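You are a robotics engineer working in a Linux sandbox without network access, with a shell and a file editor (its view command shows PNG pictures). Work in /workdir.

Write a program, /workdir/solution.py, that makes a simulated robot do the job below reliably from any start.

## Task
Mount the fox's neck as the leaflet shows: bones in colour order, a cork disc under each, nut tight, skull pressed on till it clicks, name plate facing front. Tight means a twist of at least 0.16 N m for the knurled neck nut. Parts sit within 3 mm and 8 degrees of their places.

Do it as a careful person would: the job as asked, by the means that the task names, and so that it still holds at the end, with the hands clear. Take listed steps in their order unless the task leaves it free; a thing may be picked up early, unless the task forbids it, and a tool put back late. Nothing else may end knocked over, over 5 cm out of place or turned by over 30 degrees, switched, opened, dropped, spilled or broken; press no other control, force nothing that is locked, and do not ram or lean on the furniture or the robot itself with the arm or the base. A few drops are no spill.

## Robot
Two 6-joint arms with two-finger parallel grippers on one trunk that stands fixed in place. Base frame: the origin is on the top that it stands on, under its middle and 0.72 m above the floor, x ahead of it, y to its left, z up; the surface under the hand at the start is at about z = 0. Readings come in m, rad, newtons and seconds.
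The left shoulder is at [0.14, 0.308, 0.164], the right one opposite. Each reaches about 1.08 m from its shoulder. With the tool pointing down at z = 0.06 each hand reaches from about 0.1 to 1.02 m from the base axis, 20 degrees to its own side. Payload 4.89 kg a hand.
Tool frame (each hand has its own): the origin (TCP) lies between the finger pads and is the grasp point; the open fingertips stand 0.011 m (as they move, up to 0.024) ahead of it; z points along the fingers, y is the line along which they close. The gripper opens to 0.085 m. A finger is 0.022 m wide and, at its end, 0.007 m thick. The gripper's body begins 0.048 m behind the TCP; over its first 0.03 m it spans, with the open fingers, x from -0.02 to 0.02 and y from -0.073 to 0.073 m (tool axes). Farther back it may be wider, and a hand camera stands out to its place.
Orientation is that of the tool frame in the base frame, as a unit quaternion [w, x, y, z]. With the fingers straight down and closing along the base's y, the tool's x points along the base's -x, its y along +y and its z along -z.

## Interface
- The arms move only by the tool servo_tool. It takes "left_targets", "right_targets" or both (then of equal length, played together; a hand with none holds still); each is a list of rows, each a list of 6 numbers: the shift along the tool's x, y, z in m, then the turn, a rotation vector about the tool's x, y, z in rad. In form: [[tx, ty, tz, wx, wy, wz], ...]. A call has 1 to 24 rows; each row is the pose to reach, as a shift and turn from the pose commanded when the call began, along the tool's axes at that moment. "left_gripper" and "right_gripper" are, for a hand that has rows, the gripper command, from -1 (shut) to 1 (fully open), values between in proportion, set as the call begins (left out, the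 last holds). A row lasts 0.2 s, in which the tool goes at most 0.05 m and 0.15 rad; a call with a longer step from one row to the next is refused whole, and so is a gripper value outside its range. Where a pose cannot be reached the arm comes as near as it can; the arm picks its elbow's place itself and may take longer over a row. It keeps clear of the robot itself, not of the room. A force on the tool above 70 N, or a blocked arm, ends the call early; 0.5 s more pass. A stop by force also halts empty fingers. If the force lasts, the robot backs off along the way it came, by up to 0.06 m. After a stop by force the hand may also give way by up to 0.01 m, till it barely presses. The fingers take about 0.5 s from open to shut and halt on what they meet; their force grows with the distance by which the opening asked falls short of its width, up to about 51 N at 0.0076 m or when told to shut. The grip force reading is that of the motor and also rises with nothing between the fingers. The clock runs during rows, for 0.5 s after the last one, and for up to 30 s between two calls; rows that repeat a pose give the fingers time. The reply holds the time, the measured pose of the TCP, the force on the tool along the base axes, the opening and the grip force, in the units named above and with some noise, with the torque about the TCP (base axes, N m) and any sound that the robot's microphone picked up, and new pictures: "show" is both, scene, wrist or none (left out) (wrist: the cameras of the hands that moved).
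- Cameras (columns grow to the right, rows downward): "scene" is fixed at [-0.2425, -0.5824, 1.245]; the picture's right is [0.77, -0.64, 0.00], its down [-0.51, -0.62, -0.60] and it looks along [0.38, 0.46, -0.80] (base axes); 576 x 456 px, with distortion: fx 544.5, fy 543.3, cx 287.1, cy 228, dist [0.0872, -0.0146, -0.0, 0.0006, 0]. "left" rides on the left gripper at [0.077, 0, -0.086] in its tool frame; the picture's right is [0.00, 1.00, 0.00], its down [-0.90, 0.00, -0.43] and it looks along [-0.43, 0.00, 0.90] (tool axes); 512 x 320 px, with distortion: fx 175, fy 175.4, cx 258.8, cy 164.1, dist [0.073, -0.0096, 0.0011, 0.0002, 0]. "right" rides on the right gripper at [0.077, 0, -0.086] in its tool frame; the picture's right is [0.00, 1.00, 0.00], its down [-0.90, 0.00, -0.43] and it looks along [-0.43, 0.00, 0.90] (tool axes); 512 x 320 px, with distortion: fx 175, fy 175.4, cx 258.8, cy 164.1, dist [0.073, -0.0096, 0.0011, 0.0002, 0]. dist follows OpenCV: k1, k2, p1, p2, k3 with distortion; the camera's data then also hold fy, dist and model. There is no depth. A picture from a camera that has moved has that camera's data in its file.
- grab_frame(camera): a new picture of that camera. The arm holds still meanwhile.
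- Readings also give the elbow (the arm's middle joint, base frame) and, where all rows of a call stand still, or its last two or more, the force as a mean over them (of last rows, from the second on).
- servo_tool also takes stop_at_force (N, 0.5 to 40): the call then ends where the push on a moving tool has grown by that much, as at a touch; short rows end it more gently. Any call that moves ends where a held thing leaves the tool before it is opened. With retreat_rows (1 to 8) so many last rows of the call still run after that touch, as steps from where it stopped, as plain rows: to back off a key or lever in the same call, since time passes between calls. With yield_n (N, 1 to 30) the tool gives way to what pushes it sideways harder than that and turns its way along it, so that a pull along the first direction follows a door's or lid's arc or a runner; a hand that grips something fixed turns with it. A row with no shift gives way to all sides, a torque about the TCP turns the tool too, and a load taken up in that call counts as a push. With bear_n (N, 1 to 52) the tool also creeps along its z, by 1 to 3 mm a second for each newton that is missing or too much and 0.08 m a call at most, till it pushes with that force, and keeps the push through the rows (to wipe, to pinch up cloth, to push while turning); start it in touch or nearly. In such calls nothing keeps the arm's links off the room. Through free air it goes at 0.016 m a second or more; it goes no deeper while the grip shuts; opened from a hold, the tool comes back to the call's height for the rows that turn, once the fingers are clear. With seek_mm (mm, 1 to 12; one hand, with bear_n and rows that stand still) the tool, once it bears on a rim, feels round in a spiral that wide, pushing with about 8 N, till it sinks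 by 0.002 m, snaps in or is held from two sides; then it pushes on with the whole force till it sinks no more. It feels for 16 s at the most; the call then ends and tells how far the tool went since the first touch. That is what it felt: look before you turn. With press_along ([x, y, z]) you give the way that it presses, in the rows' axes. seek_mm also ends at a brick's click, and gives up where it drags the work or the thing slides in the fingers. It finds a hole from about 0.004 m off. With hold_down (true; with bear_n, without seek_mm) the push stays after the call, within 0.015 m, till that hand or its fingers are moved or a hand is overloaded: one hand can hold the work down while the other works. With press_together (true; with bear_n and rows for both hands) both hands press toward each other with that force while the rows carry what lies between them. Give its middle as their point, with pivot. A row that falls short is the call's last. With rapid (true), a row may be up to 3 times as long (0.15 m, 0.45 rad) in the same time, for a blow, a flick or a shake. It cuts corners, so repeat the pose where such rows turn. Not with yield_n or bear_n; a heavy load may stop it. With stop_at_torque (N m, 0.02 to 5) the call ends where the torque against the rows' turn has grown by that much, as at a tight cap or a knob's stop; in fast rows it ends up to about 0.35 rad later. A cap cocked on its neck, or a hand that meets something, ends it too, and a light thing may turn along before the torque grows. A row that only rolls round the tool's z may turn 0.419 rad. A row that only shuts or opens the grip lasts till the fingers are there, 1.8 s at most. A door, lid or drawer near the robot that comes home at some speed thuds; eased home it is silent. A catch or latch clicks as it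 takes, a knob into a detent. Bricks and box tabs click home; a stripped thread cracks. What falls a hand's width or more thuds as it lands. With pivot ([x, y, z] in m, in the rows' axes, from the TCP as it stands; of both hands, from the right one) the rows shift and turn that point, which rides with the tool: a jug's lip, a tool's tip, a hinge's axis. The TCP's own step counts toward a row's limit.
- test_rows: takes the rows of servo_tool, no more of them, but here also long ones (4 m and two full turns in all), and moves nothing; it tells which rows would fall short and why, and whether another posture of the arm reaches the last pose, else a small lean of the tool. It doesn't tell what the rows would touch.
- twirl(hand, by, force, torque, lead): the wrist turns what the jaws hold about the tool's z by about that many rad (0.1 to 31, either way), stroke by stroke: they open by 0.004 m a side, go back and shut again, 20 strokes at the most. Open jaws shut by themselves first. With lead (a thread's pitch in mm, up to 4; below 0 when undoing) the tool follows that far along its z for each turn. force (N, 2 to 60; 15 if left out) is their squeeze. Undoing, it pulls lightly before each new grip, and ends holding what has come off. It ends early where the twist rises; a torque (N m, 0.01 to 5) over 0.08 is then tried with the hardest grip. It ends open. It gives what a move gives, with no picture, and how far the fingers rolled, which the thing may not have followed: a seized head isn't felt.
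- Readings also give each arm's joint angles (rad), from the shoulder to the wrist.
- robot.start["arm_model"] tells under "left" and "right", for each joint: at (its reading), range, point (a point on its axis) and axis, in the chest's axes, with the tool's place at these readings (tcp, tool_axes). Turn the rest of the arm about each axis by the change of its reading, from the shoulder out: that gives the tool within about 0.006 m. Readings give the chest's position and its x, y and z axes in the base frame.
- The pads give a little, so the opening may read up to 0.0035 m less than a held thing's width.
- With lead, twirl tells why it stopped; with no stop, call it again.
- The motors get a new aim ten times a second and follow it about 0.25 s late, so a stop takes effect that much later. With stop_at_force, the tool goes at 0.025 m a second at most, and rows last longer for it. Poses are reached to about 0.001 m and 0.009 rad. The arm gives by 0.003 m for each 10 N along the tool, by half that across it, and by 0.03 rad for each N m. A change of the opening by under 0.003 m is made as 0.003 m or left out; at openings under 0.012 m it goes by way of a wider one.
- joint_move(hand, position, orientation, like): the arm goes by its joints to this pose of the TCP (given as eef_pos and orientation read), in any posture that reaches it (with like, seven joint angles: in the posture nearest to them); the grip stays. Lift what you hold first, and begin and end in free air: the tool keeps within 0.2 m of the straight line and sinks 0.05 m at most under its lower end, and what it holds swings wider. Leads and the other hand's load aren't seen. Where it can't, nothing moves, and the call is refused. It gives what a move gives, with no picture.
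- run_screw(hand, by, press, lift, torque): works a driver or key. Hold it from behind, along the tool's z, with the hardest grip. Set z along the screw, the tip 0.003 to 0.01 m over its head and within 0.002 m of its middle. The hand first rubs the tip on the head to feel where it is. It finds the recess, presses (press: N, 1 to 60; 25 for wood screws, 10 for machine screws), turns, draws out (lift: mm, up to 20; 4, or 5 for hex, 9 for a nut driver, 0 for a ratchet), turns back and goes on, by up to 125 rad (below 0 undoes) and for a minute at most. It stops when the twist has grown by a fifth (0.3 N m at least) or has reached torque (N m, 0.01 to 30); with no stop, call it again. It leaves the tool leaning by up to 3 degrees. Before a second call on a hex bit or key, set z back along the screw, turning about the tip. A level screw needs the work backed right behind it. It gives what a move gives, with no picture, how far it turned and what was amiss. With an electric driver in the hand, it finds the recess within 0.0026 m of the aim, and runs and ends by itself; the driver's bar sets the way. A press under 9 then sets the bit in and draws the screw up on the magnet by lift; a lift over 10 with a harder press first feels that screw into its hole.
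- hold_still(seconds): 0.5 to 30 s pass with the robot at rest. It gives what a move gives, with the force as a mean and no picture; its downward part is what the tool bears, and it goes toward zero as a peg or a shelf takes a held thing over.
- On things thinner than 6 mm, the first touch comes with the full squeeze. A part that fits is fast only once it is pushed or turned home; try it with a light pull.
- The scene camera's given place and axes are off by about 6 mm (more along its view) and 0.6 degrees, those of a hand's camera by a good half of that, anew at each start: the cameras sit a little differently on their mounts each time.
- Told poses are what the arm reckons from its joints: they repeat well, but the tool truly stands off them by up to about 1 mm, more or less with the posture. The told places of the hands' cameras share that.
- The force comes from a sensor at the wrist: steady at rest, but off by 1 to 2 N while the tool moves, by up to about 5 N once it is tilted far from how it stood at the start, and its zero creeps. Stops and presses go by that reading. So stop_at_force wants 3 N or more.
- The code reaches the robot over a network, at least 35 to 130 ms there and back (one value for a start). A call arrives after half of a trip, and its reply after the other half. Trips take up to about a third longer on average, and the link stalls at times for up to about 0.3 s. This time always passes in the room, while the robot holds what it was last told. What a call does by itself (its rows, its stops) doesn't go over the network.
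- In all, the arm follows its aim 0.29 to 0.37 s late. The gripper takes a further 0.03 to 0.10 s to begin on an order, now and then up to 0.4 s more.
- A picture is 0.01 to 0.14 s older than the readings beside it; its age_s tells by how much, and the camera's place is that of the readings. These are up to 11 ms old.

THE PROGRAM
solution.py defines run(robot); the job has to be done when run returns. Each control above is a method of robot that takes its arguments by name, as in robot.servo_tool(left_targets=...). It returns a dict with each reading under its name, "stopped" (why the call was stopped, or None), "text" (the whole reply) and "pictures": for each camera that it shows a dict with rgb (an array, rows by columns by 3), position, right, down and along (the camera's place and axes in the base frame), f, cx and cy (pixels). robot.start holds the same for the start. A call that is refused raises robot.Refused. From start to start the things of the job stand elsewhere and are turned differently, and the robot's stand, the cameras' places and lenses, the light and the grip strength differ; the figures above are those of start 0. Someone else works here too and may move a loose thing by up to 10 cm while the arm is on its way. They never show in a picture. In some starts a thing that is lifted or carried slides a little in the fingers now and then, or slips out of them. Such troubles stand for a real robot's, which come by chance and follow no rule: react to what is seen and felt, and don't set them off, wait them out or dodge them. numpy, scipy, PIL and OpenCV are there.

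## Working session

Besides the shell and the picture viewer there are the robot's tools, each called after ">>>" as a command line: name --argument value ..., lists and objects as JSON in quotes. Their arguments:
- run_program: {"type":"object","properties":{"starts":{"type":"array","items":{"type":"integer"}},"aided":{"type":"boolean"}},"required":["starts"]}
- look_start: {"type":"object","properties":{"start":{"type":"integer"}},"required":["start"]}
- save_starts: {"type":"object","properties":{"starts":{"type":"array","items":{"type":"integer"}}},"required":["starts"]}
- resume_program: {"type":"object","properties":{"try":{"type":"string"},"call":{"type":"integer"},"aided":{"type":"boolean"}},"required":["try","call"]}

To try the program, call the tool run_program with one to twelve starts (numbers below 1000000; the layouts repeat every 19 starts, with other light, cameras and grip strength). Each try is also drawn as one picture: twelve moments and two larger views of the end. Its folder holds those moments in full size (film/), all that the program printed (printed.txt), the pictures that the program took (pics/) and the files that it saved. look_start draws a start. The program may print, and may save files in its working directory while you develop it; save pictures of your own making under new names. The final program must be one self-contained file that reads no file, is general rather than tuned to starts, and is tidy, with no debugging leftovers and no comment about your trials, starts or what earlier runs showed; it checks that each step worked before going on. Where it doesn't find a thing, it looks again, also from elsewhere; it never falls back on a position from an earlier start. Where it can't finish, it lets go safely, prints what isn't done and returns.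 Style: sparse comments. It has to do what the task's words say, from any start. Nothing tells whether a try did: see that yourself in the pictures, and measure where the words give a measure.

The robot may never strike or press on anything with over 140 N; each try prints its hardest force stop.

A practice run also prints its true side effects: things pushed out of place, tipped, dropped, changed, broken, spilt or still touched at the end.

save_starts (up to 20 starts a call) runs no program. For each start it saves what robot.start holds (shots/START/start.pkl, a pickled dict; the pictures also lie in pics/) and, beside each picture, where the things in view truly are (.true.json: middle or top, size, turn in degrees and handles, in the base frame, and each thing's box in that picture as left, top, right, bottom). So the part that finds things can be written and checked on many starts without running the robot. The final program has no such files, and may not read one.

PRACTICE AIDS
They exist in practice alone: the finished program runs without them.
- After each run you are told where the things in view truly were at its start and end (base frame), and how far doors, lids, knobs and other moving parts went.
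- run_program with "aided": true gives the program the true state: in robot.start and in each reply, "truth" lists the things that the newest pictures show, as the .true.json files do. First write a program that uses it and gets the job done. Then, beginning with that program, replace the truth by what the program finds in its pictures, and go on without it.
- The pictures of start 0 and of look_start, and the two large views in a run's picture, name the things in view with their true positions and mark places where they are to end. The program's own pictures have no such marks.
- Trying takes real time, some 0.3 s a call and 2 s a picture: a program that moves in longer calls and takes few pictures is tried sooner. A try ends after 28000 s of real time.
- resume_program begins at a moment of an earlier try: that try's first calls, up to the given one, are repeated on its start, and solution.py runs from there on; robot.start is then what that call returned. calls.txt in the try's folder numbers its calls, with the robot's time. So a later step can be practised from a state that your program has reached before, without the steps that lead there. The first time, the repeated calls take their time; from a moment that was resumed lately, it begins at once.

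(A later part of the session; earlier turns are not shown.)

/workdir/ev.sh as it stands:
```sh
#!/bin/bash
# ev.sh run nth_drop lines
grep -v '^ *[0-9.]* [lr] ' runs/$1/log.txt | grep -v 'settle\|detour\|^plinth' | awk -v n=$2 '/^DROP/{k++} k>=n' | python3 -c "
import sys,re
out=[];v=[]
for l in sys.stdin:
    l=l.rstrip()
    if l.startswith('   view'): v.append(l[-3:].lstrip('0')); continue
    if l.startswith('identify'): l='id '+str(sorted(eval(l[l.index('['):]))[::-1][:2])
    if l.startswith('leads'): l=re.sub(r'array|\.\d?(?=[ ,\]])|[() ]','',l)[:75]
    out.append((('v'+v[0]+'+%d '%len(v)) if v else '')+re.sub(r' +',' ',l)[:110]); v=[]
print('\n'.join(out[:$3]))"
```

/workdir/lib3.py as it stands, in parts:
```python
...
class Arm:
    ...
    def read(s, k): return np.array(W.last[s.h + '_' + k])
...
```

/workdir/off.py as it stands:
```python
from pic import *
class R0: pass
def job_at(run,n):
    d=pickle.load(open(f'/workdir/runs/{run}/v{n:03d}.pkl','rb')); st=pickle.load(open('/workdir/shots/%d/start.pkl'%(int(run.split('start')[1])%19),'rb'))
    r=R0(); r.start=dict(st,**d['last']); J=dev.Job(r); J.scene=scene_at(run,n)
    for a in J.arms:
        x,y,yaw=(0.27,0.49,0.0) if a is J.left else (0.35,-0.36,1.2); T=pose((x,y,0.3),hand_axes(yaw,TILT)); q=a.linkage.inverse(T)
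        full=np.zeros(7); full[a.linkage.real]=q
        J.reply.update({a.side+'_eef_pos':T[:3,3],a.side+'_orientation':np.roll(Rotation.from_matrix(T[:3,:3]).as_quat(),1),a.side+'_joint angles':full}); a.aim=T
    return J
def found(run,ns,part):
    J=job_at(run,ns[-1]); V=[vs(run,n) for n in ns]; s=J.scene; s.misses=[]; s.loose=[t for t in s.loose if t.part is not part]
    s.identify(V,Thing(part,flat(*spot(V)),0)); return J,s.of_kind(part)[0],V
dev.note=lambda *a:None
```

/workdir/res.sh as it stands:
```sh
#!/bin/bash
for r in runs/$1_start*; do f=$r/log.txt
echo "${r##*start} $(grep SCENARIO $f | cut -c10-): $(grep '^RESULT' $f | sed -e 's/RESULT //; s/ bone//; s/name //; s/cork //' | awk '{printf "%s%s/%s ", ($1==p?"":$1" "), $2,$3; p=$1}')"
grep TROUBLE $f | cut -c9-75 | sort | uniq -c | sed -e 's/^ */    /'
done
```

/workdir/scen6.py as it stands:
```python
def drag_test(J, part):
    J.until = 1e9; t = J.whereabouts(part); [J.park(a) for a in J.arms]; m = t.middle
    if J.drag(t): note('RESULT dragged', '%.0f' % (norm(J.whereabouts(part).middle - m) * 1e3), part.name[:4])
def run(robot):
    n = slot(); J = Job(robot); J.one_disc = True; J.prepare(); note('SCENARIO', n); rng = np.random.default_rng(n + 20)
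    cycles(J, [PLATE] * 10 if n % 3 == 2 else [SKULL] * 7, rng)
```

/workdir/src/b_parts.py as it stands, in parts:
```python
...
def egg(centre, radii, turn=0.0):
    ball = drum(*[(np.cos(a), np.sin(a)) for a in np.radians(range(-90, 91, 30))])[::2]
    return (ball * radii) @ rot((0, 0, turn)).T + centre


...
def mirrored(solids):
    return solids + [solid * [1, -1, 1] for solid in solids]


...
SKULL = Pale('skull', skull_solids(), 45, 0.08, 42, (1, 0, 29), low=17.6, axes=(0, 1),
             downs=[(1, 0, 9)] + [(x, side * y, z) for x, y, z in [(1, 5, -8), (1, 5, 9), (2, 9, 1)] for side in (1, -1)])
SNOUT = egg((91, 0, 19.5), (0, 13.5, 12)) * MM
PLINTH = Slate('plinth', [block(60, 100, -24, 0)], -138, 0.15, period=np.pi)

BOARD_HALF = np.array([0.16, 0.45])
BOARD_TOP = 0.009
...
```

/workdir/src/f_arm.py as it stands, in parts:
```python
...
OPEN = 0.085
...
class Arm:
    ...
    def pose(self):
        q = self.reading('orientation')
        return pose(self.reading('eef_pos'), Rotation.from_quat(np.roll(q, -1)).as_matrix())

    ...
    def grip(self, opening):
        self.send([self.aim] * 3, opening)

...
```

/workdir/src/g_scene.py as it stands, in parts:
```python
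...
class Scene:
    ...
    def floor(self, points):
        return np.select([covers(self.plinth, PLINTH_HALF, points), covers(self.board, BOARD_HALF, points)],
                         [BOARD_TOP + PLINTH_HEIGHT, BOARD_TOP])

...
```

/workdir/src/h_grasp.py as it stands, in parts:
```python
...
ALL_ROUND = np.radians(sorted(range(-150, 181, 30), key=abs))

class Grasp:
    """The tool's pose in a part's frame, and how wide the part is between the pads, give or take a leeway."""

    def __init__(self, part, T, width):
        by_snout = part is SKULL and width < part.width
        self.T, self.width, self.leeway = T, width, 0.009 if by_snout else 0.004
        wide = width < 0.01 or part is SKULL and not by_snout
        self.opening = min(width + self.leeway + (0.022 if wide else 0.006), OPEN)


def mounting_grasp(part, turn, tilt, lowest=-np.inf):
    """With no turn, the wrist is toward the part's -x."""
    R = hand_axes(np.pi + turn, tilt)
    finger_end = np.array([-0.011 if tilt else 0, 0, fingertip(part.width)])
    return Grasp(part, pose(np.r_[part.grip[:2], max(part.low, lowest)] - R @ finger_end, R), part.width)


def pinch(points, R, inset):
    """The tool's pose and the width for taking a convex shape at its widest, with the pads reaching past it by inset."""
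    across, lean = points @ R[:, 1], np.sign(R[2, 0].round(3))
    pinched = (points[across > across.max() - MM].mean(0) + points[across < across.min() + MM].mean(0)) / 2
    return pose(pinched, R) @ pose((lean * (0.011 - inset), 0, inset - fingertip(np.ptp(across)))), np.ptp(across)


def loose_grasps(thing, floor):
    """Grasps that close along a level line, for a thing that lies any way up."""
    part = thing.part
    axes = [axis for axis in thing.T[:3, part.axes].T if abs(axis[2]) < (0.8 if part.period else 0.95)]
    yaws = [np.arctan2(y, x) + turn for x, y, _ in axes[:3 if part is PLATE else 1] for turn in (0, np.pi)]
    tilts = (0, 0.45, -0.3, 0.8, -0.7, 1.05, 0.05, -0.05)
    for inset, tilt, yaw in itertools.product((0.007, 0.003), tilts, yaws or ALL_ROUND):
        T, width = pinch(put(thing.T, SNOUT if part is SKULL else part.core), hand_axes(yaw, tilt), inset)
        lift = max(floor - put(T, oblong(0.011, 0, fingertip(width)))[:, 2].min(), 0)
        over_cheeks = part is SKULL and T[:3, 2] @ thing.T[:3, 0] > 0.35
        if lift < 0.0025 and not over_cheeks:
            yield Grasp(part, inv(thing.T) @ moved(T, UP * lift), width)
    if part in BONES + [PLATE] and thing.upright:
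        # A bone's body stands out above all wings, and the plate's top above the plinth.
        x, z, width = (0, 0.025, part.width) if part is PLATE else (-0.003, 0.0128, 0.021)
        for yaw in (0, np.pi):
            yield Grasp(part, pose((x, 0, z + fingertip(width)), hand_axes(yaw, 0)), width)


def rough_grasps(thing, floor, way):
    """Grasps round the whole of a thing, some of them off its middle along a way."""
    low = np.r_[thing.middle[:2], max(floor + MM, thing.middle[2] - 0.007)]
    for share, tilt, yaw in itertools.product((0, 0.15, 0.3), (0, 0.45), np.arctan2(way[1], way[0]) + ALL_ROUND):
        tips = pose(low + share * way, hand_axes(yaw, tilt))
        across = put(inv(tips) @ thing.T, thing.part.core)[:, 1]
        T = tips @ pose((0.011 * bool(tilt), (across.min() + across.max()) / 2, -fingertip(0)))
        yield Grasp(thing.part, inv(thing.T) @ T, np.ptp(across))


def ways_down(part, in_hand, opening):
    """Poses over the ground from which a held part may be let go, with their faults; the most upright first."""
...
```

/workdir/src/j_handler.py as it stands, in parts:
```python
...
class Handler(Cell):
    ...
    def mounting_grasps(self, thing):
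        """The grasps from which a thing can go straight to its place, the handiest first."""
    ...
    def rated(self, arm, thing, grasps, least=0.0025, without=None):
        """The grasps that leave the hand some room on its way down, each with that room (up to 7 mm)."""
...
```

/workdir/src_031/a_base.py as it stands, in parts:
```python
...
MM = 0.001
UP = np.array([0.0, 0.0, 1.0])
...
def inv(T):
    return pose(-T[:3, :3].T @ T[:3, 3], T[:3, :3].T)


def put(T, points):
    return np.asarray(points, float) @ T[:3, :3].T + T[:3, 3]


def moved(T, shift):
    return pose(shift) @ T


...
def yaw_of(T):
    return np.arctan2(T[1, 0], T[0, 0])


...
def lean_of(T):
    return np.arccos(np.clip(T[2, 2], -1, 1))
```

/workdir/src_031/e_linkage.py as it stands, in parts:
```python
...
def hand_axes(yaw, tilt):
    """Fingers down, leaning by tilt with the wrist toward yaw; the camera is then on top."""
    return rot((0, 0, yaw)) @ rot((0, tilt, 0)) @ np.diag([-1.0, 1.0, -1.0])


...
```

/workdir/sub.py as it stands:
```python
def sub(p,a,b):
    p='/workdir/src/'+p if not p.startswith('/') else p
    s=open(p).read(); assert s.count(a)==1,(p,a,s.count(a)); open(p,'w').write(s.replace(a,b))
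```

View /workdir/v/c.png

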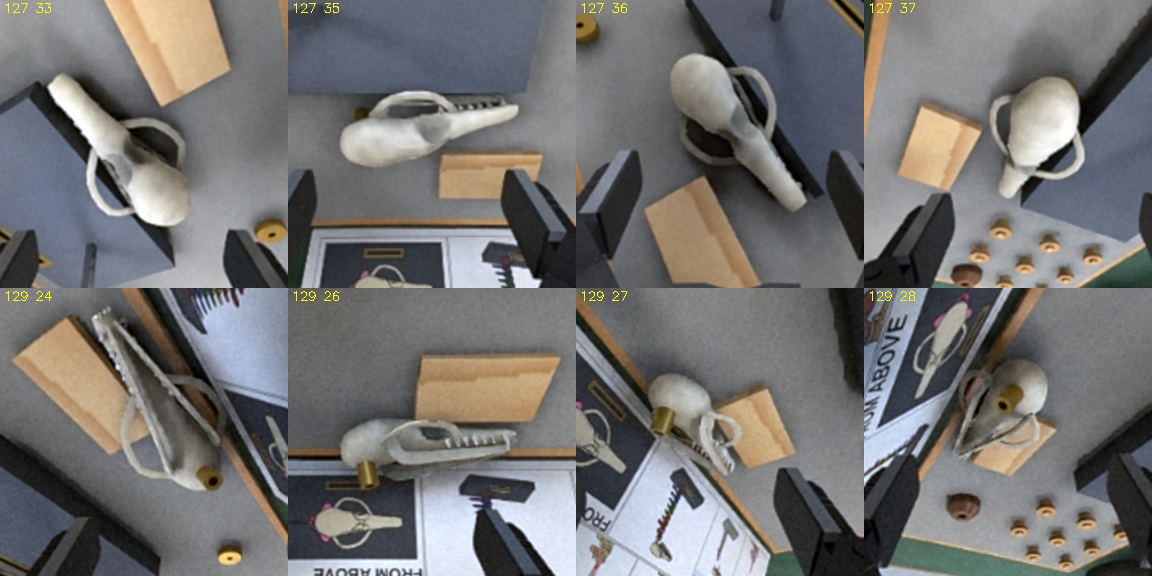

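```bash
cd /workdir && grep -A6 'take skull \[435.9' runs/036_start128/log.txt | cut -c1-130; cat > e.py <<'E'
from sub import sub
sub('b_parts.py','''SNOUT = egg((91, 0, 19.5), (0, 13.5, 12)) * MM
''','''SNOUT = egg((91, 0, 19.5), (0, 13.5, 12)) * MM
NAPE = egg((1, 0, 28.9), (0, 21, 16)) * MM
SOCKET = egg((0, 0, 2), (0, 6, 6)) * MM
''')
sub('h_grasp.py','''    tilts = (0, 0.45, -0.3, 0.8, -0.7, 1.05, 0.05, -0.05)
    for inset, tilt, yaw in itertools.product((0.007, 0.003), tilts, yaws or ALL_ROUND):
        T, width = pinch(put(thing.T, SNOUT if part is SKULL else part.core), hand_axes(yaw, tilt), inset)
''','''    holds = [(SNOUT if part is SKULL else part.core, inset, tilt) for inset in (0.007, 0.003)
             for tilt in (0, 0.45, -0.3, 0.8, -0.7, 1.05, 0.05, -0.05)]
    if part is SKULL:
        holds += [(NAPE, 0.011, 0)] + [(SOCKET, 0.005, 0)] * bool(lean_of(thing.T) > 2.3)
    for (piece, inset, tilt), yaw in itertools.product(holds, yaws or ALL_ROUND):
        T, width = pinch(put(thing.T, piece), hand_axes(yaw, tilt), inset)
''')
sub('h_grasp.py','by_snout = part is SKULL and width < part.width','by_snout = part is SKULL and 0.02 < width < 0.03')
sub('h_grasp.py','wide = width < 0.01 or part is SKULL and not by_snout','wide = width < 0.01 or part is SKULL and width > 0.03')
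E
python3 e.py; cat > t32.py <<'E'
from off import *
for run,ns,part in [('036_start127',range(33,38),SKULL),('036_start129',range(24,29),SKULL),('034_start121',range(23,28),SKULL),('036_start128',range(71,76),SKULL)]:
    J,t,V=found(run,list(ns),part); print(part.name,t.T[:3,3]*1e3,'%.0f %.0f %.2f'%(np.degrees(yaw_of(t.T)),np.degrees(lean_of(t.T)),t.sure))
    g=list(loose_grasps(t,J.scene.floor(t.middle)))
    for a in J.arms: print('   ',a.side,len(g),[(round(float(s)*1e3,1),round(float(x.width)*1e3),[round(float(f),1) for f,_ in ways_down(part,inv(x.T),x.opening)[:1]]) for s,x in J.rated(a,t,g,-0.0015)][-5:], [round(float(s)*1e3,1) for s,x in J.rated(a,t,g[-4:],-2)])
E
python3 t32.py 2>&1 | head -30
```

```text
take skull [435.9  56.8   9.5] [ -4.1   1.6 116.1] yaw -1.11 tilt -0.29
 247.2 l 3 T [395.6 137.7  80.6] e [0.2 0.  0.1] F [0.5 0.7 1.4] w 42.3
 249.3 l 7 T [395.3 137.   53.6] e [-0.2 -0.7  0.1] F [0.9 0.3 1.5] w 42.3 4
 251.2 l 6 T [395.6 136.9  45.8] e [ 0.1 -0.8  0.3] F [0.4 0.4 1.2] w 42.3 4
 252.8 l 3 T [396.2 137.4  52.3] e [ 0.7 -0.3  6.8] F [-0.1  1.8 18.3] w 16.4
 255.5 l 3 T [395.6 138.6  55.6] e [ 0.1  0.9 10.1] F [0.5 0.8 0.8] w 42.0
 257.1 l 4 T [386.1 152.3 102.8] e [-0.4 -0.3 -0.1] F [0.5 0.4 0.9] w 42.0
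skull [371.52  96.92  13.43] 98 27 0.69
    left 24 [] [-3.5, -3.5, -5.3, -5.3]
    right 24 [] [-27.1, -16.1, -5.4, -5.4]
skull [477.77 128.28  53.29] 91 151 0.50
    left 26 [(7.0, 40, [1.4]), (7.0, 40, [1.4]), (7.0, 12, [1.4]), (7.0, 12, [1.4])] [7.0, 7.0, 7.0, 7.0]
    right 26 [(7.0, 40, [1.4]), (7.0, 40, [1.4]), (7.0, 12, [1.4]), (7.0, 12, [1.4])] [7.0, 7.0, 7.0, 7.0]
skull [454.09 110.97  55.8 ] 150 149 0.63
    left 26 [(7.0, 40, [1.4]), (7.0, 40, [1.4]), (7.0, 12, [1.4])] [7.0, 7.0, -1010.0, 7.0]
    right 26 [(7.0, 40, [1.4]), (7.0, 40, [1.4]), (7.0, 12, [1.4]), (7.0, 12, [1.4])] [7.0, 7.0, 7.0, 7.0]
skull [394.69 100.74  10.8 ] 87 15 0.74
    left 24 [(2.7, 41, [0.0]), (2.7, 41, [0.0])] [-1.6, -1.6, 2.7, 2.7]
    right 24 [] [-17.8, -6.2, -6.4, -6.5]
```

```bash
cd /workdir && cat > e.py <<'E'
from sub import sub
sub('b_parts.py','egg((91, 0, 19.5), (0, 13.5, 12)) * MM','np.concatenate([egg((91, 0, 23.2), (0, 9, 7))] + mirrored([egg((91, 9.8, 13), (0, 3.7, 4.5))])) * MM')
s=open('src/h_grasp.py').read()
a=s.index('class Grasp'); b=s.index('def mounting_grasp')
s=s[:a]+'''class Grasp:
    """The tool's pose in a part's frame, and how wide the part is between the pads, give or take a leeway."""

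    def __init__(self, T, width, leeway=0.004, wide=False):
        self.T, self.width, self.leeway = T, width, leeway
        self.opening = min(width + leeway + (0.022 if wide or width < 0.01 else 0.006), OPEN)


'''+s[b:]
s=s.replace("return Grasp(part, pose(np.r_[part.grip[:2], max(part.low, lowest)] - R @ finger_end, R), part.width)","return Grasp(pose(np.r_[part.grip[:2], max(part.low, lowest)] - R @ finger_end, R), part.width, wide=part is SKULL)")
s=s.replace("yield Grasp(part, inv(thing.T) @ moved(T, UP * lift), width)","yield Grasp(inv(thing.T) @ moved(T, UP * lift), width, 0.009 if part is SKULL else 0.004)")
s=s.replace("yield Grasp(part, pose(","yield Grasp(pose(").replace("Grasp(thing.part, inv","Grasp(inv")
s=s.replace("[(NAPE, 0.011, 0)]","[(NAPE, 0.011, 0), (NAPE, 0.006, 0)]")
open('src/h_grasp.py','w').write(s)
E
python3 e.py; grep -n 'Grasp(' src/*.py; python3 t32.py 2>&1 | head -30;  sed -i 's/n + 20/n + 30/; s/\[PLATE\] \* 10 if n % 3 == 2 else //' scen6.py; rm -rf scen_slots; mkdir scen_slots; chmod 777 scen_slots; ./build.sh "scen4.py scen6.py"
```

```text
src/h_grasp.py:22:    return Grasp(pose(np.r_[part.grip[:2], max(part.low, lowest)] - R @ finger_end, R), part.width, wide=part is SKULL)
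src/h_grasp.py:46:            yield Grasp(inv(thing.T) @ moved(T, UP * lift), width, 0.009 if part is SKULL else 0.004)
src/h_grasp.py:51:            yield Grasp(pose((x, 0, z + fingertip(width)), hand_axes(yaw, 0)), width)
src/h_grasp.py:61:        yield Grasp(inv(thing.T) @ T, np.ptp(across))
skull [371.52  96.92  13.43] 98 27 0.69
    left 26 [] [-5.3, -5.3, -5.3, -5.3]
    right 26 [] [-5.4, -5.4, -5.3, -5.3]
skull [477.77 128.28  53.29] 91 151 0.50
    left 28 [(7.0, 40, [1.4]), (7.0, 40, [1.4]), (7.0, 40, [1.4]), (7.0, 12, [1.4]), (7.0, 12, [1.4])] [7.0, 7.0, 7.0, 7.0]
    right 28 [(7.0, 40, [1.4]), (7.0, 40, [1.4]), (7.0, 40, [1.4]), (7.0, 12, [1.4]), (7.0, 12, [1.4])] [7.0, 7.0, 7.0, 7.0]
skull [454.09 110.97  55.8 ] 150 149 0.63
    left 28 [(7.0, 40, [1.4]), (7.0, 40, [1.4]), (7.0, 40, [1.4]), (7.0, 40, [1.4]), (7.0, 12, [1.4])] [7.0, 7.0, -1010.0, 7.0]
    right 28 [(7.0, 40, [1.4]), (7.0, 40, [1.4]), (7.0, 40, [1.4]), (7.0, 12, [1.4]), (7.0, 12, [1.4])] [7.0, 7.0, 7.0, 7.0]
skull [394.69 100.74  10.8 ] 87 15 0.74
    left 26 [(3.3, 41, [0.0]), (3.3, 41, [0.0]), (5.7, 41, [0.0]), (5.7, 41, [0.0])] [3.3, 3.3, 5.7, 5.7]
    right 26 [] [-6.4, -6.5, -2.6, -2.7]
2206 solution.py
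```

```bash
cd /workdir && python3 -c "
from sub import sub
sub('g_scene.py','(0.3 if self.part is SKULL else 0.05)','(0.8 if self.part is SKULL else 0.05)')"; cat >> t32.py <<'E'
    print('    mounting',[round(float(s)*1e3,1) for s,x in J.rated(J.left,t,J.mounting_grasps(t),-2)])
E
python3 t32.py 2>&1 | grep 'skull\|mounting'; ./build.sh "scen4.py scen6.py"
```

```text
skull [371.52  96.92  13.43] 98 27 0.69
    mounting [7.0]
skull [477.77 128.28  53.29] 91 151 0.50
    mounting []
skull [454.09 110.97  55.8 ] 150 149 0.63
    mounting []
skull [394.69 100.74  10.8 ] 87 15 0.74
    mounting [-14.0]
2206 solution.py
```

>>> run_program --starts '[130,131,132,133]' --aided true

```text
start 130: the program ran to its end; ended at 815 s after 207 calls; force stops 0; side effects: none; picture: runs/037_start130/film.png
truly, at the start (base frame, m): slate plinth middle [0.29, 0.11, 0.126], turned -90.0 degrees; wooden collar middle [0.412, 0.407, 0.018], turned -119.0 degrees; cork disc middle [0.22, 0.275, 0.02], turned -90.0 degrees; purple neck bone middle [0.367, -0.401, 0.018], turned -90.0 degrees; blue neck bone middle [0.291, -0.308, 0.018], turned -90.0 degrees; teal neck bone middle [0.443, -0.305, 0.018], turned -90.0 degrees; cork disc middle [0.28, 0.275, 0.02], turned -90.0 degrees; green neck bone middle [0.215, -0.303, 0.018], turned -90.0 degrees; cork disc middle [0.28, 0.335, 0.02], turned -90.0 degrees; yellow neck bone middle [0.367, -0.302, 0.018], turned -90.0 degrees; cork disc middle [0.28, 0.395, 0.02], turned -90.0 degrees; orange neck bone middle [0.215, -0.389, 0.018], turned -90.0 degrees; cork disc middle [0.34, 0.275, 0.02], turned -90.0 degrees; red neck bone middle [0.215, -0.206, 0.018], turned -90.0 degrees; cork disc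 middle [0.34, 0.335, 0.02], turned -90.0 degrees; pink neck bone middle [0.291, -0.386, 0.018], turned -90.0 degrees
truly, at the end (base frame, m): slate plinth middle [0.29, 0.11, 0.126], turned -90.0 degrees; wooden collar middle [0.412, 0.407, 0.018], turned -119.0 degrees; cork disc middle [0.22, 0.275, 0.02], turned -90.0 degrees; purple neck bone middle [0.367, -0.401, 0.018], turned -90.0 degrees; cork disc middle [0.22, 0.335, 0.02], turned -90.0 degrees; blue neck bone middle [0.291, -0.308, 0.018], turned -90.0 degrees; cork disc middle [0.22, 0.395, 0.02], turned -90.0 degrees; teal neck bone middle [0.443, -0.305, 0.018], turned -90.0 degrees; cork disc middle [0.28, 0.275, 0.02], turned -90.0 degrees; green neck bone middle [0.215, -0.303, 0.018], turned -90.0 degrees; cork disc middle [0.28, 0.335, 0.02], turned -90.0 degrees; yellow neck bone middle [0.367, -0.302, 0.018], turned -90.0 degrees; cork disc middle [0.28, 0.395, 0.02], turned -90.0 degrees; orange neck bone middle [0.215, -0.389, 0.018], turned -90.0 degrees; cork disc middle [0.34, 0.275, 0.02], turned -90.0 degrees; red neck bone middle [0.215, -0.206, 0.018], turned -90.0 degrees

start 131: the program ran to its end; ended at 1096 s after 327 calls; force stops 1, the hardest at 70 N; side effects: none; picture: runs/037_start131/film.png
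truly, at the start (base frame, m): slate plinth middle [0.29, 0.11, 0.126], turned -90.0 degrees; wooden collar middle [0.406, 0.292, 0.018], turned -78.0 degrees; purple neck bone middle [0.367, -0.401, 0.018], turned -90.0 degrees; cork disc middle [0.22, 0.335, 0.02], turned -90.0 degrees; blue neck bone middle [0.291, -0.308, 0.018], turned -90.0 degrees; teal neck bone middle [0.443, -0.305, 0.018], turned -90.0 degrees; cork disc middle [0.28, 0.275, 0.02], turned -90.0 degrees; green neck bone middle [0.215, -0.303, 0.018], turned -90.0 degrees; cork disc middle [0.28, 0.335, 0.02], turned -90.0 degrees; yellow neck bone middle [0.356, -0.313, 0.018], turned -57.0 degrees; cork disc middle [0.28, 0.395, 0.02], turned -90.0 degrees; orange neck bone middle [0.215, -0.389, 0.018], turned -90.0 degrees; cork disc middle [0.34, 0.275, 0.02], turned -90.0 degrees; red neck bone middle [0.215, -0.206, 0.018], turned -90.0 degrees; cork disc middle [0.34, 0.335, 0.02], turned -90.0 degrees; pink neck bone middle [0.291, -0.386, 0.018], turned -90.0 degrees
truly, at the end (base frame, m): slate plinth middle [0.29, 0.11, 0.126], turned -90.0 degrees; wooden collar middle [0.406, 0.292, 0.018], turned -78.0 degrees; cork disc middle [0.22, 0.275, 0.02], turned -90.0 degrees; purple neck bone middle [0.367, -0.401, 0.018], turned -90.0 degrees; cork disc middle [0.22, 0.335, 0.02], turned -90.0 degrees; blue neck bone middle [0.291, -0.308, 0.018], turned -90.0 degrees; teal neck bone middle [0.443, -0.305, 0.018], turned -90.0 degrees; cork disc middle [0.28, 0.275, 0.02], turned -90.0 degrees; green neck bone middle [0.215, -0.303, 0.018], turned -90.0 degrees; cork disc middle [0.28, 0.335, 0.02], turned -90.0 degrees; yellow neck bone middle [0.356, -0.313, 0.018],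 turned -57.0 degrees; cork disc middle [0.28, 0.395, 0.02], turned -90.0 degrees; orange neck bone middle [0.215, -0.389, 0.018], turned -90.0 degrees; cork disc middle [0.34, 0.275, 0.02], turned -90.0 degrees; red neck bone middle [0.215, -0.206, 0.018], turned -90.0 degrees; cork disc middle [0.34, 0.335, 0.02], turned -90.0 degrees

start 132: the program ran to its end; ended at 944 s after 294 calls; force stops 0; side effects: none; picture: runs/037_start132/film.png
truly, at the start (base frame, m): slate plinth middle [0.29, 0.11, 0.126], turned -90.0 degrees; wooden collar middle [0.406, 0.305, 0.018], turned -145.0 degrees; cork disc middle [0.22, 0.275, 0.02], turned -90.0 degrees; purple neck bone middle [0.367, -0.401, 0.018], turned -90.0 degrees; cork disc middle [0.22, 0.335, 0.02], turned -90.0 degrees; blue neck bone middle [0.291, -0.308, 0.018], turned -90.0 degrees; cork disc middle [0.22, 0.395, 0.02], turned -90.0 degrees; teal neck bone middle [0.443, -0.305, 0.018], turned -90.0 degrees; cork disc middle [0.28, 0.275, 0.02], turned -90.0 degrees; green neck bone middle [0.215, -0.303, 0.018], turned -90.0 degrees; cork disc middle [0.28, 0.335, 0.02], turned -90.0 degrees; yellow neck bone middle [0.367, -0.302, 0.018], turned -90.0 degrees; cork disc middle [0.28, 0.395, 0.02], turned -90.0 degrees; orange neck bone middle [0.215, -0.389, 0.018], turned -90.0 degrees; cork disc middle [0.34, 0.275, 0.02], turned -90.0 degrees; cork disc middle [0.34, 0.335, 0.02], turned -90.0 degrees
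truly, at the end (base frame, m): slate plinth middle [0.29, 0.11, 0.126], turned -90.0 degrees; wooden collar middle [0.406, 0.305, 0.018], turned -145.0 degrees; cork disc middle [0.22, 0.275, 0.02], turned -90.0 degrees; purple neck bone middle [0.367, -0.401, 0.018], turned -90.0 degrees; cork disc middle [0.22, 0.335, 0.02], turned -90.0 degrees; blue neck bone middle [0.291, -0.308, 0.018], turned -90.0 degrees; cork disc middle [0.22, 0.395, 0.02], turned -90.0 degrees; teal neck bone middle [0.443, -0.305, 0.018], turned -90.0 degrees; cork disc middle [0.28, 0.275, 0.02], turned -90.0 degrees; cork disc middle [0.28, 0.335, 0.02], turned -90.0 degrees; yellow neck bone middle [0.367, -0.302, 0.018], turned -90.0 degrees; cork disc middle [0.28, 0.395, 0.02], turned -90.0 degrees; cork disc middle [0.34, 0.275, 0.02], turned -90.0 degrees; red neck bone middle [0.222, -0.18, 0.018], turned -164.0 degrees; cork disc middle [0.34, 0.335, 0.02], turned -90.0 degrees; pink neck bone middle [0.291, -0.386, 0.018], turned -90.0 degrees

start 133: the program ran to its end; ended at 1592 s after 463 calls; force stops 0; side effects: vixen skull was dropped, not set down; picture: runs/037_start133/film.png
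truly, at the start (base frame, m): slate plinth middle [0.29, 0.11, 0.126], turned -90.0 degrees; wooden collar middle [0.363, 0.394, 0.018], turned -58.0 degrees; cork disc middle [0.22, 0.275, 0.02], turned -90.0 degrees; purple neck bone middle [0.367, -0.401, 0.018], turned -90.0 degrees; cork disc middle [0.22, 0.335, 0.02], turned -90.0 degrees; blue neck bone middle [0.291, -0.308, 0.018], turned -90.0 degrees; cork disc middle [0.22, 0.395, 0.02], turned -90.0 degrees; teal neck bone middle [0.443, -0.305, 0.018], turned -90.0 degrees; cork disc middle [0.28, 0.275, 0.02], turned -90.0 degrees; green neck bone middle [0.215, -0.303, 0.018], turned -90.0 degrees; cork disc middle [0.28, 0.335, 0.02], turned -90.0 degrees; yellow neck bone middle [0.367, -0.302, 0.018], turned -90.0 degrees; cork disc middle [0.28, 0.395, 0.02], turned -90.0 degrees; orange neck bone middle [0.215, -0.389, 0.018], turned -90.0 degrees; cork disc middle [0.34, 0.275, 0.02], turned -90.0 degrees; red neck bone middle [0.215, -0.206, 0.018], turned -90.0 degrees
truly, at the end (base frame, m): slate plinth middle [0.29, 0.11, 0.126], turned -90.0 degrees; wooden collar middle [0.363, 0.394, 0.018], turned -58.0 degrees; cork disc middle [0.22, 0.275, 0.02], turned -90.0 degrees; purple neck bone middle [0.367, -0.401, 0.018], turned -90.0 degrees; cork disc middle [0.22, 0.335, 0.02], turned -90.0 degrees; blue neck bone middle [0.291, -0.308, 0.018], turned -90.0 degrees; cork disc middle [0.22, 0.395, 0.02], turned -90.0 degrees; teal neck bone middle [0.443, -0.305, 0.018], turned -90.0 degrees; cork disc middle [0.28, 0.275, 0.02], turned -90.0 degrees; green neck bone middle [0.215, -0.303, 0.018], turned -90.0 degrees; cork disc middle [0.28, 0.335, 0.02], turned -90.0 degrees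; yellow neck bone middle [0.367, -0.302, 0.018], turned -90.0 degrees; cork disc middle [0.28, 0.395, 0.02], turned -90.0 degrees; orange neck bone middle [0.215, -0.389, 0.018], turned -90.0 degrees; cork disc middle [0.34, 0.275, 0.02], turned -90.0 degrees; red neck bone middle [0.215, -0.206, 0.018], turned -90.0 degrees
```

```bash
cd /workdir; ./res.sh 037 | head -30
```

```text
130 3: skull 1/187 0/534 
    1 late
    1 the skull was not found 
131 0: skull 2/450 0/548 
    1 late
    1 the fingers met something on the way to the skull 
    4 the skull did not sit in the fingers as it should 
132 2: skull 1/154 0/531 
    2 it slipped out of the fingers 
    1 late
133 1: skull 1/81 2/419 1/88 1/283 1/80 0/544 
    1 it slipped out of the fingers 
    1 late
    1 the skull was not found 
```

```bash
cd /workdir && ./ev.sh 037_start130 2 14; echo; ./ev.sh 037_start131 1 48; echo; ./ev.sh 037_start132 2 30; echo; ./ev.sh 037_start133 6 14; grep -B6 'passed its limit' runs/037_start131/log.txt | cut -c1-120
```

```text
DROP skull [344.7 122.6 187.2]
v33+5 id [(0.34, 32), (0.33, 150)]
v38+4 leads[0,[387,120,57],0.39,[154,-453,48],0.36,[149,-450,0],0.34,[385,117,9],
v42+5 id [(0.26, 173), (0.26, 150)]
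v47+5 id [(0.34, 32), (0.24, 0)]
v52+5 id [(0.28, 150), (0.27, 173)]
v57+4 leads[0.37,[122,-444,9],0.36,[365,107,81],0.36,[325,-470,57],0.35,[371,140,
v61+5 id [(0.33, 32), (0.32, 96)]
v66+5 id [(0.32, 32), (0.3, 0)]
v71+5 id [(0.34, 150), (0.33, 173)]
TROUBLE the skull was not found
TROUBLE late
RESULT skull 0 534

DROP skull [349.1 108.5 236.5]
v15+5 id [(0.31, 96), (0.28, 150)]
v20+4 leads[0.48,[424,30,57],0.45,[422,28,9],0.38,[167,-458,9],0.38,[327,-458,9],
v24+5 id [(0.42, 150), (0.35, 173)]
found skull [435.8 24.8 53.1] yaw 70 lean 150 sure 0.42
lay ready skull left of 48 width 25.9
v29+1 doubt skull [435.8 24.8 53.1] 0.39
take skull [436.3 24.9 53.1] [-131. -85.3 28.8] yaw 1.18 tilt 0.80
TROUBLE the fingers met something on the way to the skull
v30+5 id [(0.46, 150), (0.35, 173)]
found skull [436.1 24.5 53.1] yaw 71 lean 150 sure 0.46
lay ready skull left of 48 width 25.9
v35+1 doubt skull [436.1 24.5 53.1] 0.40
take skull [437.2 24.8 53.1] [-130.5 -86.3 29.1] yaw 1.19 tilt 0.80
put down skull [370.2 -80.8 14.1] yaw 100 lean 58
v36+5 id [(0.82, 4), (0.82, 4)]
found skull [386.2 -81.6 8.8] yaw 93 lean 5 sure 0.82
lay ready skull right of 10 width 42.0
v41+3 measured closely 0.88
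take skull [386.2 -81.8 9.2] [-3.3 3.4 93.2] yaw 1.63 tilt -0.00
put down skull [454.5 106.9 9. ] yaw -120 lean 0
v44+5 id [(0.78, 3), (0.77, 3)]
found skull [455.9 107. 8.6] yaw -119 lean 3 sure 0.78
v49+3 measured closely 0.76
take skull [456.3 106.8 8.9] [ 3.2 2. -119.4] yaw 1.06 tilt -0.06
v52+1 in hand skull [ 0.3 -0.3 0.2] [-0.3 0.6 0.3] 0.62
RESULT skull 2 450
DROP skull [361. 138.8 239.1]
v53+5 id [(0.24, 165), (0.22, 172)]
v58+4 leads[0.44,[457,152,12],0.37,[152,-104,48],0.36,[325,-458,9],0.34,[147,-93,
v62+5 id [(0.51, 150), (0.43, 145)]
found skull [487. 161.9 53.1] yaw 110 lean 150 sure 0.51
lay ready skull left of 31 width 12.0
v67+1 take skull [487.8 162.7 53.1] [ -94.3 -133.6 39.4] yaw 1.94 tilt -0.00
TROUBLE the skull did not sit in the fingers as it should
v68+5 id [(0.53, 150), (0.48, 147)]
found skull [487. 165.8 53.1] yaw 109 lean 150 sure 0.53
lay ready skull left of 27 width 12.0
v73+1 take skull [487.5 166.8 53.1] [ -95.1 -132.8 39.2] yaw 1.92 tilt 0.00
TROUBLE the skull did not sit in the fingers as it should
v74+5 id [(0.52, 150), (0.52, 148)]
found skull [490.3 168.7 53.1] yaw 114 lean 150 sure 0.52
lay ready skull left of 31 width 12.0
v79+1 take skull [491. 168.3 53.1] [ -90.6 -136.8 40.1] yaw 2.00 tilt 0.00
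TROUBLE the skull did not sit in the fingers as it should
v80+5 id [(0.52, 149), (0.5, 150)]
found skull [480.6 175. 60.9] yaw 137 lean 149 sure 0.52
lay ready skull left of 34 width 39.6

DROP skull [342.6 141.4 169.4]
v43+5 id [(0.3, 86), (0.29, 96)]
v48+4 leads[0.56,[433,134,12],0.36,[440,152,57],0.34,[324,-450,9],0.33,[510,419,4
v52+5 id [(0.57, 152), (0.56, 151)]
found skull [446.4 153.4 62.5] yaw 115 lean 152 sure 0.57
lay ready skull left of 33 width 39.7
v57+1 take skull [447.2 153.3 62.5] [ -94.9 -144.8 42.8] yaw 2.03 tilt 0.00
put down skull [386.4 -59.8 108.8] yaw 147 lean 82
v58+5 id [(0.56, 175), (0.51, 175)]
found skull [454.1 34.6 53.6] yaw -166 lean 175 sure 0.56
lay ready skull right of 27 width 26.9
v63+1 take skull [454.1 34.6 53.6] [ 21.8 -175.3 -5.7] yaw 0.25 tilt -0.30
TROUBLE it slipped out of the fingers
v64+5 id [(0.55, 171), (0.54, 170)]
found skull [438. 27. 51.1] yaw -170 lean 172 sure 0.55
lay ready skull right of 34 width 26.9
v69+1 take skull [437.9 27. 51.1] [ 14.1 -171.6 -4.6] yaw -2.97 tilt 0.05
TROUBLE it slipped out of the fingers
v70+5 id [(0.54, 172), (0.52, 172)]
found skull [438.6 24. 51.9] yaw -171 lean 173 sure 0.54
lay ready skull right of 30 width 26.9
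v75+1 take skull [438.8 23.6 51.9] [ 11.4 -173.2 -5.7] yaw -3.01 tilt 0.05
put down skull [ 437.3 -133.8 27.2] yaw -163 lean 95
v76+5 id [(0.76, 3), (0.76, 3)]
found skull [ 448.5 -147.1 8.3] yaw -105 lean 3 sure 0.76
lay ready skull right of 26 width 27.0
v81+3 measured closely 0.85
take skull [ 447.7 -146.3 9.2] [ 3.3 3. -104.4] yaw -1.82 tilt 0.01
put down skull [454.5 102.9 9. ] yaw -120 lean 0
TROUBLE late

DROP skull [361.9 90.5 241.8]
v100+5 id [(0.4, 55), (0.37, 115)]
v105+4 leads[0,[374,60,9],0.38,[375,56,57],0.38,[167,-455,57],0.35,[155,-106,57],0
v109+5 id [(0.37, 32), (0.36, 96)]
v114+5 id [(0.45, 57), (0.36, 96)]
v119+5 id [(0.31, 32), (0.29, 173)]
v124+4 leads[0.33,[126,-446,9],0.31,[124,-451,57],0,[402,115,57],0.28,[108,443,48]
v128+5 id [(0.36, 150), (0.35, 150)]
v133+5 id [(0.3, 173), (0.3, 32)]
v138+5 id [(0.3, 96), (0.28, 32)]
TROUBLE the skull was not found
TROUBLE late
RESULT skull 0 544
1031.0 l 15 T [350.8 564.8  99.2] e [0.4 0.9 0.4] F [-0.4  0.2  0.2] w 85.1
   view v091
take skull [437.7 561.4  43.4] [ 12.4 168.2 -48.2] yaw -0.11 tilt -0.30
1032.5 l 3 T [350.2 564.   74.1] e [-0.2  0.1  0.3] F [-0.5  0.6  0.3] w 41.6
1034.7 l 7 T [350.1 563.9  46.8] e [-0.2 -0.  -0.1] F [-0.7  0.3  0.5] w 41.6 4
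1036.6 l 6 T [350.1 563.7  38.9] e [-0.2 -0.2  0.1] F [-0.4  0.3  0.5] w 41.6 4
1038.1 l 3 T [349.9 564.6  45.2] e [-0.4  0.7  6.4] F [0.2 0.9 1.6] w 14.0 stops so far: 1, the hardest at 70 N stopped 
```

```bash
cd /workdir && sed -n 140,267p src/d_sight.py | head -60; cat src/c_view.py | sed -n 1,179p
```

```text
    return kept


def tumble(views, part, guesses):
    """Poses near the guesses, at any lean, at which a part covers most of its colour."""
    chance, evidence = np.random.default_rng(0), [part.evidence(view) for view in views]

    def climb(T, steps):
        best = (-np.inf, T)
        for size in np.r_[0, np.geomspace(1, 0.08, steps)]:
            step = chance.normal(0, size, 6) * chance.integers(2, size=6) * np.repeat([0.004, 0.25], 3)
            U = nudged(best[1], step, part.core.mean(0))
            best = best_first([best, (sum(covered(U) for covered in evidence), U)])[0]
        return best

    return [climb(T, 300)[1] for _, T in best_first(climb(T, 50) for T in guesses)[:3]]


def locate(views, part, places, count, allowed=True):
    """Like search, best first, and each sighting is weighed by all the views that ought to show it."""
    sightings = [search(view, part, places, allowed, count) for view in views]
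    weighed = []
    for score, T in itertools.chain(*sightings):
        votes = [max([0] + [s for s, U in seen if gap(T, U)[0] < 0.012])
                 for view, seen in zip(views, sightings) if in_sight(view, part, T) > 0.9]
        weighed.append((0.6 * score + 0.4 * np.mean(votes or [0]), T))
    return distinct(weighed, 0.018)


def slot_in_front(views, plinth):
    """The plinth's pose, turned so that the brass frame of its slot is at the front."""
    def brass(T):
        return sum(view.warmth[view.silhouette(T, [SLOT_FRAME]) > 0].sum() for view in views)

    return max(plinth, plinth @ flat(0, 0, 0, np.pi), key=brass)


def label_seen(views, T):
    """How clearly the name plate at a pose shows its label: from -1 to 1, and 0 if it faces away."""
    pixels = np.concatenate([np.full(30, 0.5)] + [PLATE.label(view)[view.label_area(T)] for view in views])
    return 2 * pixels.mean() - 1


def twins(T):
    """The poses that give the plate the same outline."""
    middle = UP * PLATE.height / 2
    return [T @ pose(middle, np.diag((x, y, x * y))) @ pose(-middle) for x in (1, -1) for y in (1, -1)]


def plate_way_round(views, T, likely):
    return max(twins(T), key=lambda U: label_seen(views, U) - 0.12 * gap(U, likely)[1])


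def finger_lines():
    """The sharp edges of the fully open pads, in the tool's frame."""
    points, ways = [], []
    for side in (1, -1):
        for a, b, count in [((8, 42.6, 10.7), (-8, 42.6, 10.7), 12), ((-10.2, 42.6, 5), (-10.2, 42.6, -24), 30),
                            ((-10.2, 43.6, -26.3), (-10.2, 46.1, -26.3), 4)]:
            a, b = np.array([a, b]) * [MM, side * MM, MM]


# Pictures and the fitting of shapes to them.

class View:
    """One picture of a hand camera, with the tool's pose and opening at that moment."""

    def __init__(self, picture, tool, width):
        u, _, v = np.linalg.svd(np.array([picture['right'], picture['down'], picture['along']], float).T)
        self.told = pose(picture['position'], u @ v)
        self.f = np.array([picture['f'], picture.get('fy', picture['f'])])
        self.c = np.array([picture['cx'], picture['cy']])
        self.dist = np.array(picture.get('dist', np.zeros(5)), float)
        self.raw = np.asarray(picture['rgb'], np.float32) / 255
        self.tool, self.width = tool, width
        self.correct(np.eye(4), np.full(3, 0.4))

    def correct(self, mount, board_colour, scene=None):
        """Applies the camera's offset on its mount, and takes the board's colour for grey."""
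        self.T = self.told @ mount
        self.free = 1 - cv2.dilate(self.silhouette(self.tool, hand_solids(self.width)), np.ones((5, 5), np.uint8))
        self.level = float(np.mean(board_colour))
        self.rgb = (self.raw * self.level / board_colour).astype(np.float32)
        self.shade = 0
        if scene and scene.plinth is not None:
            self.rgb /= self.local_tint(scene)
            self.shade = self.plinth_shade(scene.plinth)
        self.warmth = self.rgb[..., 0] - self.rgb[..., 2]
        soft = cv2.GaussianBlur(self.rgb, (0, 0), 0.6)
        self.hue = np.angle(chroma(soft))
        self.saturation = 1 - (soft.min(2) + 0.01) / (soft.max(2) + 0.01)
        return self

    def local_tint(self, scene):
        """The light's colour across the picture, from the bare parts of the board."""
        uv = np.indices(self.free.shape)[::-1, 2::4, 2::4].transpose(1, 2, 0)
        bare = (self.free[2::4, 2::4] * covers(scene.board, BOARD_HALF - 0.012, self.at_height(uv, BOARD_TOP))
                * ~covers(scene.plinth, PLINTH_HALF + 0.02, self.at_height(uv, scene.plinth[2, 3])))
        shade = np.log(cv2.resize(self.rgb, bare.shape[::-1], interpolation=cv2.INTER_AREA) + 0.01)
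        shade -= shade.mean(2, keepdims=True)
        tint, blur = 0, 0.04 * self.f[0] / self.T[2, 3] / 4
        for tolerance in (0.25, 0.12):
            weight = bare / (1 + (norm(shade - tint) / tolerance) ** 4)
            tint = cv2.GaussianBlur(shade * weight[..., None], (0, 0), blur)
            tint /= cv2.GaussianBlur(weight, (0, 0), blur)[..., None] + 0.03
        return np.exp(cv2.resize(tint, self.free.shape[::-1]))

    def plinth_shade(self, plinth):
        """Where the plinth's sides and its slot are dark."""
        sides = self.silhouette(plinth, PLINTH.solids) > self.silhouette(plinth, [oblong(*PLINTH_HALF, 0)])
        return cv2.dilate(sides | self.silhouette(plinth, [SLOT_MOUTH]), np.ones((3, 3), np.uint8))

    def label_area(self, plate):
        facing = put(inv(plate), self.T[:3, 3])[1] > 0.02
        return self.silhouette(plate, [LABEL] if facing else []) & self.free > 0

    def project(self, points):
        q = put(inv(self.T), points)
        depth = np.maximum(q[..., 2], 1e-3)
        x, y = q[..., 0] / depth, q[..., 1] / depth
        k1, k2, p1, p2, k3 = self.dist
        r2 = np.minimum(x * x + y * y, 4.0)
        g = 1 + r2 * (k1 + r2 * (k2 + r2 * k3))
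        return np.stack([x * g + 2 * p1 * x * y + p2 * (r2 + 2 * x * x),
                         y * g + p1 * (r2 + 2 * y * y) + 2 * p2 * x * y], -1) * self.f + self.c

    def shows(self, uv, margin=4):
        """Which pixels lie in the picture and are not hidden by the hand."""
        h, w = self.raw.shape[:2]
        ok = ((uv >= margin) & (uv <= np.array([w - 1, h - 1]) - margin)).all(-1)
        u, v = np.round(uv[ok]).astype(int).T
        ok[ok] = self.free[v, u] > 0
        return ok

    def at_height(self, uv, z):
        """The points at a height that pixels show."""
        ray = np.insert((uv - self.c) / self.f, 2, 1, -1)
        for _ in range(6):
            ray[..., :2] += (uv - self.project(put(self.T, ray))) / self.f / (0.85 + 0.15 * norm(ray)[..., None] ** 2)
        way = ray @ self.T[:3, :3].T
        return self.T[:3, 3] + way * (z - self.T[2, 3]) / np.minimum(way[..., 2:], -0.01)

    def silhouette(self, T, solids, corner=(0, 0), shape=None):
        mask = np.zeros(shape or self.raw.shape[:2], np.uint8)
        for solid in solids:
            uv = self.project(put(T, solid)) - corner
            cv2.fillConvexPoly(mask, np.round(uv[hull(uv)] * 16).astype(np.int32), 1, shift=4)
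        return mask


def sample(image, uv, how=cv2.INTER_LINEAR):
    uv = np.asarray(uv, np.float32)
    return cv2.remap(image.astype(np.float32, copy=False), uv[..., 0], uv[..., 1], how, borderMode=cv2.BORDER_CONSTANT)


def hull(uv):
    return cv2.convexHull(np.asarray(uv, np.float32), returnPoints=False).ravel()


def within(polygon, uv, margin=0.0):
    """Which points lie in a convex polygon (in the order that hull gives), grown by margin."""
    d = np.roll(polygon, -1, 0) - polygon
    n = np.c_[d[:, 1], -d[:, 0]] / np.maximum(norm(d), 1e-9)[:, None]
    return (uv @ n.T - (polygon * n).sum(1) < margin).all(1)


def outline(view, T, solids):
    """Points along the outline of a union of convex solids, and its direction at each."""
    pixels = [view.project(put(T, solid)) for solid in solids]
    orders = [hull(uv) for uv in pixels]
    points, ways = [], []
    for i, (solid, uv, order) in enumerate(zip(solids, pixels, orders)):
        lengths = norm(uv[np.roll(order, -1)] - uv[order])
        ends = np.r_[0, np.cumsum(lengths)]
        s = np.arange(0.75, min(ends[-1], 3000), 1.5)
        k = np.searchsorted(ends, s, 'right') - 1
        way = (solid[np.roll(order, -1)] - solid[order])[k]
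        point = solid[order][k] + way * ((s - ends[k]) / lengths[k])[:, None]
        at = view.project(put(T, point))
        keep = view.shows(at)
        for j in set(range(len(solids))) - {i}:
            keep &= ~within(pixels[j][orders[j]], at, 1.0)
        points.append(point[keep])
        ways.append(way[keep])
    return np.concatenate(points), np.concatenate(ways)


def edge_set(view, image, lines, placed, x, weight=1.0):
    """Input for fit: lines on a thing whose pose under the parameters x is placed(x)."""
    points, ways = lines
    uv = view.project(put(placed(x), points))
    d = view.project(put(placed(x), points + 0.01 * ways)) - uv
    normal = np.c_[d[:, 1], -d[:, 0]] / np.maximum(norm(d), 1e-9)[:, None]
    return image, uv, normal, weight, lambda y: view.project(put(placed(y), points))


def seek_edges(image, uv, normal, reach):
    """Along each normal, the offset at which the image falls most steeply, and by how much."""
    s = np.arange(-reach - 1.5, reach + 1.6, 0.5)
    profile = sample(image, uv[:, None] + normal[:, None] * s[:, None], cv2.INTER_CUBIC)
    fall, s = profile[:, :-3] - profile[:, 3:], s[:-3] + 0.75
    k = 1 + np.argmax((fall * np.exp(-0.5 * (s / reach) ** 2))[:, 1:-1], 1)
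    a, b, c = (fall[np.arange(len(k)), k + i] for i in (-1, 0, 1))
    offset = s[k] + 0.5 * np.clip(0.5 * (c - a) / np.maximum(2 * b - a - c, 1e-6), -1, 1)
    return offset, np.maximum(b, 0)


def fit(edges, spread, reaches, start=None):
    """Robust fit of parameters to image edges.

    edges(x) lists the edge sets; spread is each parameter's prior deviation from zero.
    Returns the parameters and the share of the points that lie on an edge.
    """
    spread = np.array(spread, float)
    x = np.zeros(len(spread)) if start is None else np.array(start, float)
    free = np.flatnonzero(spread)
    share = 0.0
    for reach in reaches:
        J, r, w, clear = [], [], [], []
        for image, uv, normal, weight, project in edges(x):
            if len(uv) < 3:
                continue
            offset, strength = seek_edges(image, uv, normal, reach)
            steps = [project(x + 1e-3 * spread * (np.arange(len(x)) == i)) - uv for i in free]
            J.append(np.array([(step * normal).sum(1) / 1e-3 for step in steps]).T)
            r.append(offset)
            w.append(np.full(len(uv), weight))
            clear.append(np.minimum(strength / max(np.percentile(strength, 70), 0.02), 1) ** 2)
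        if not r:
            return x, 0.0
        J, r, w, clear = map(np.concatenate, (J, r, w, clear))
        d = np.zeros(len(free))
        for scale in (reach, reach / 2, reach / 3, reach / 4):
            k = w * clear / (1 + ((r - J @ d) / max(scale, 0.4)) ** 2) ** 2
            d = np.linalg.solve((J.T * k) @ J + np.eye(len(free)), (J.T * k) @ r - x[free] / spread[free])
        x[free] += d * spread[free]
        share = np.average((np.abs(r - J @ d) < 0.8) & (clear > 0.1 * clear.max()), weights=w)
    return x, share
```

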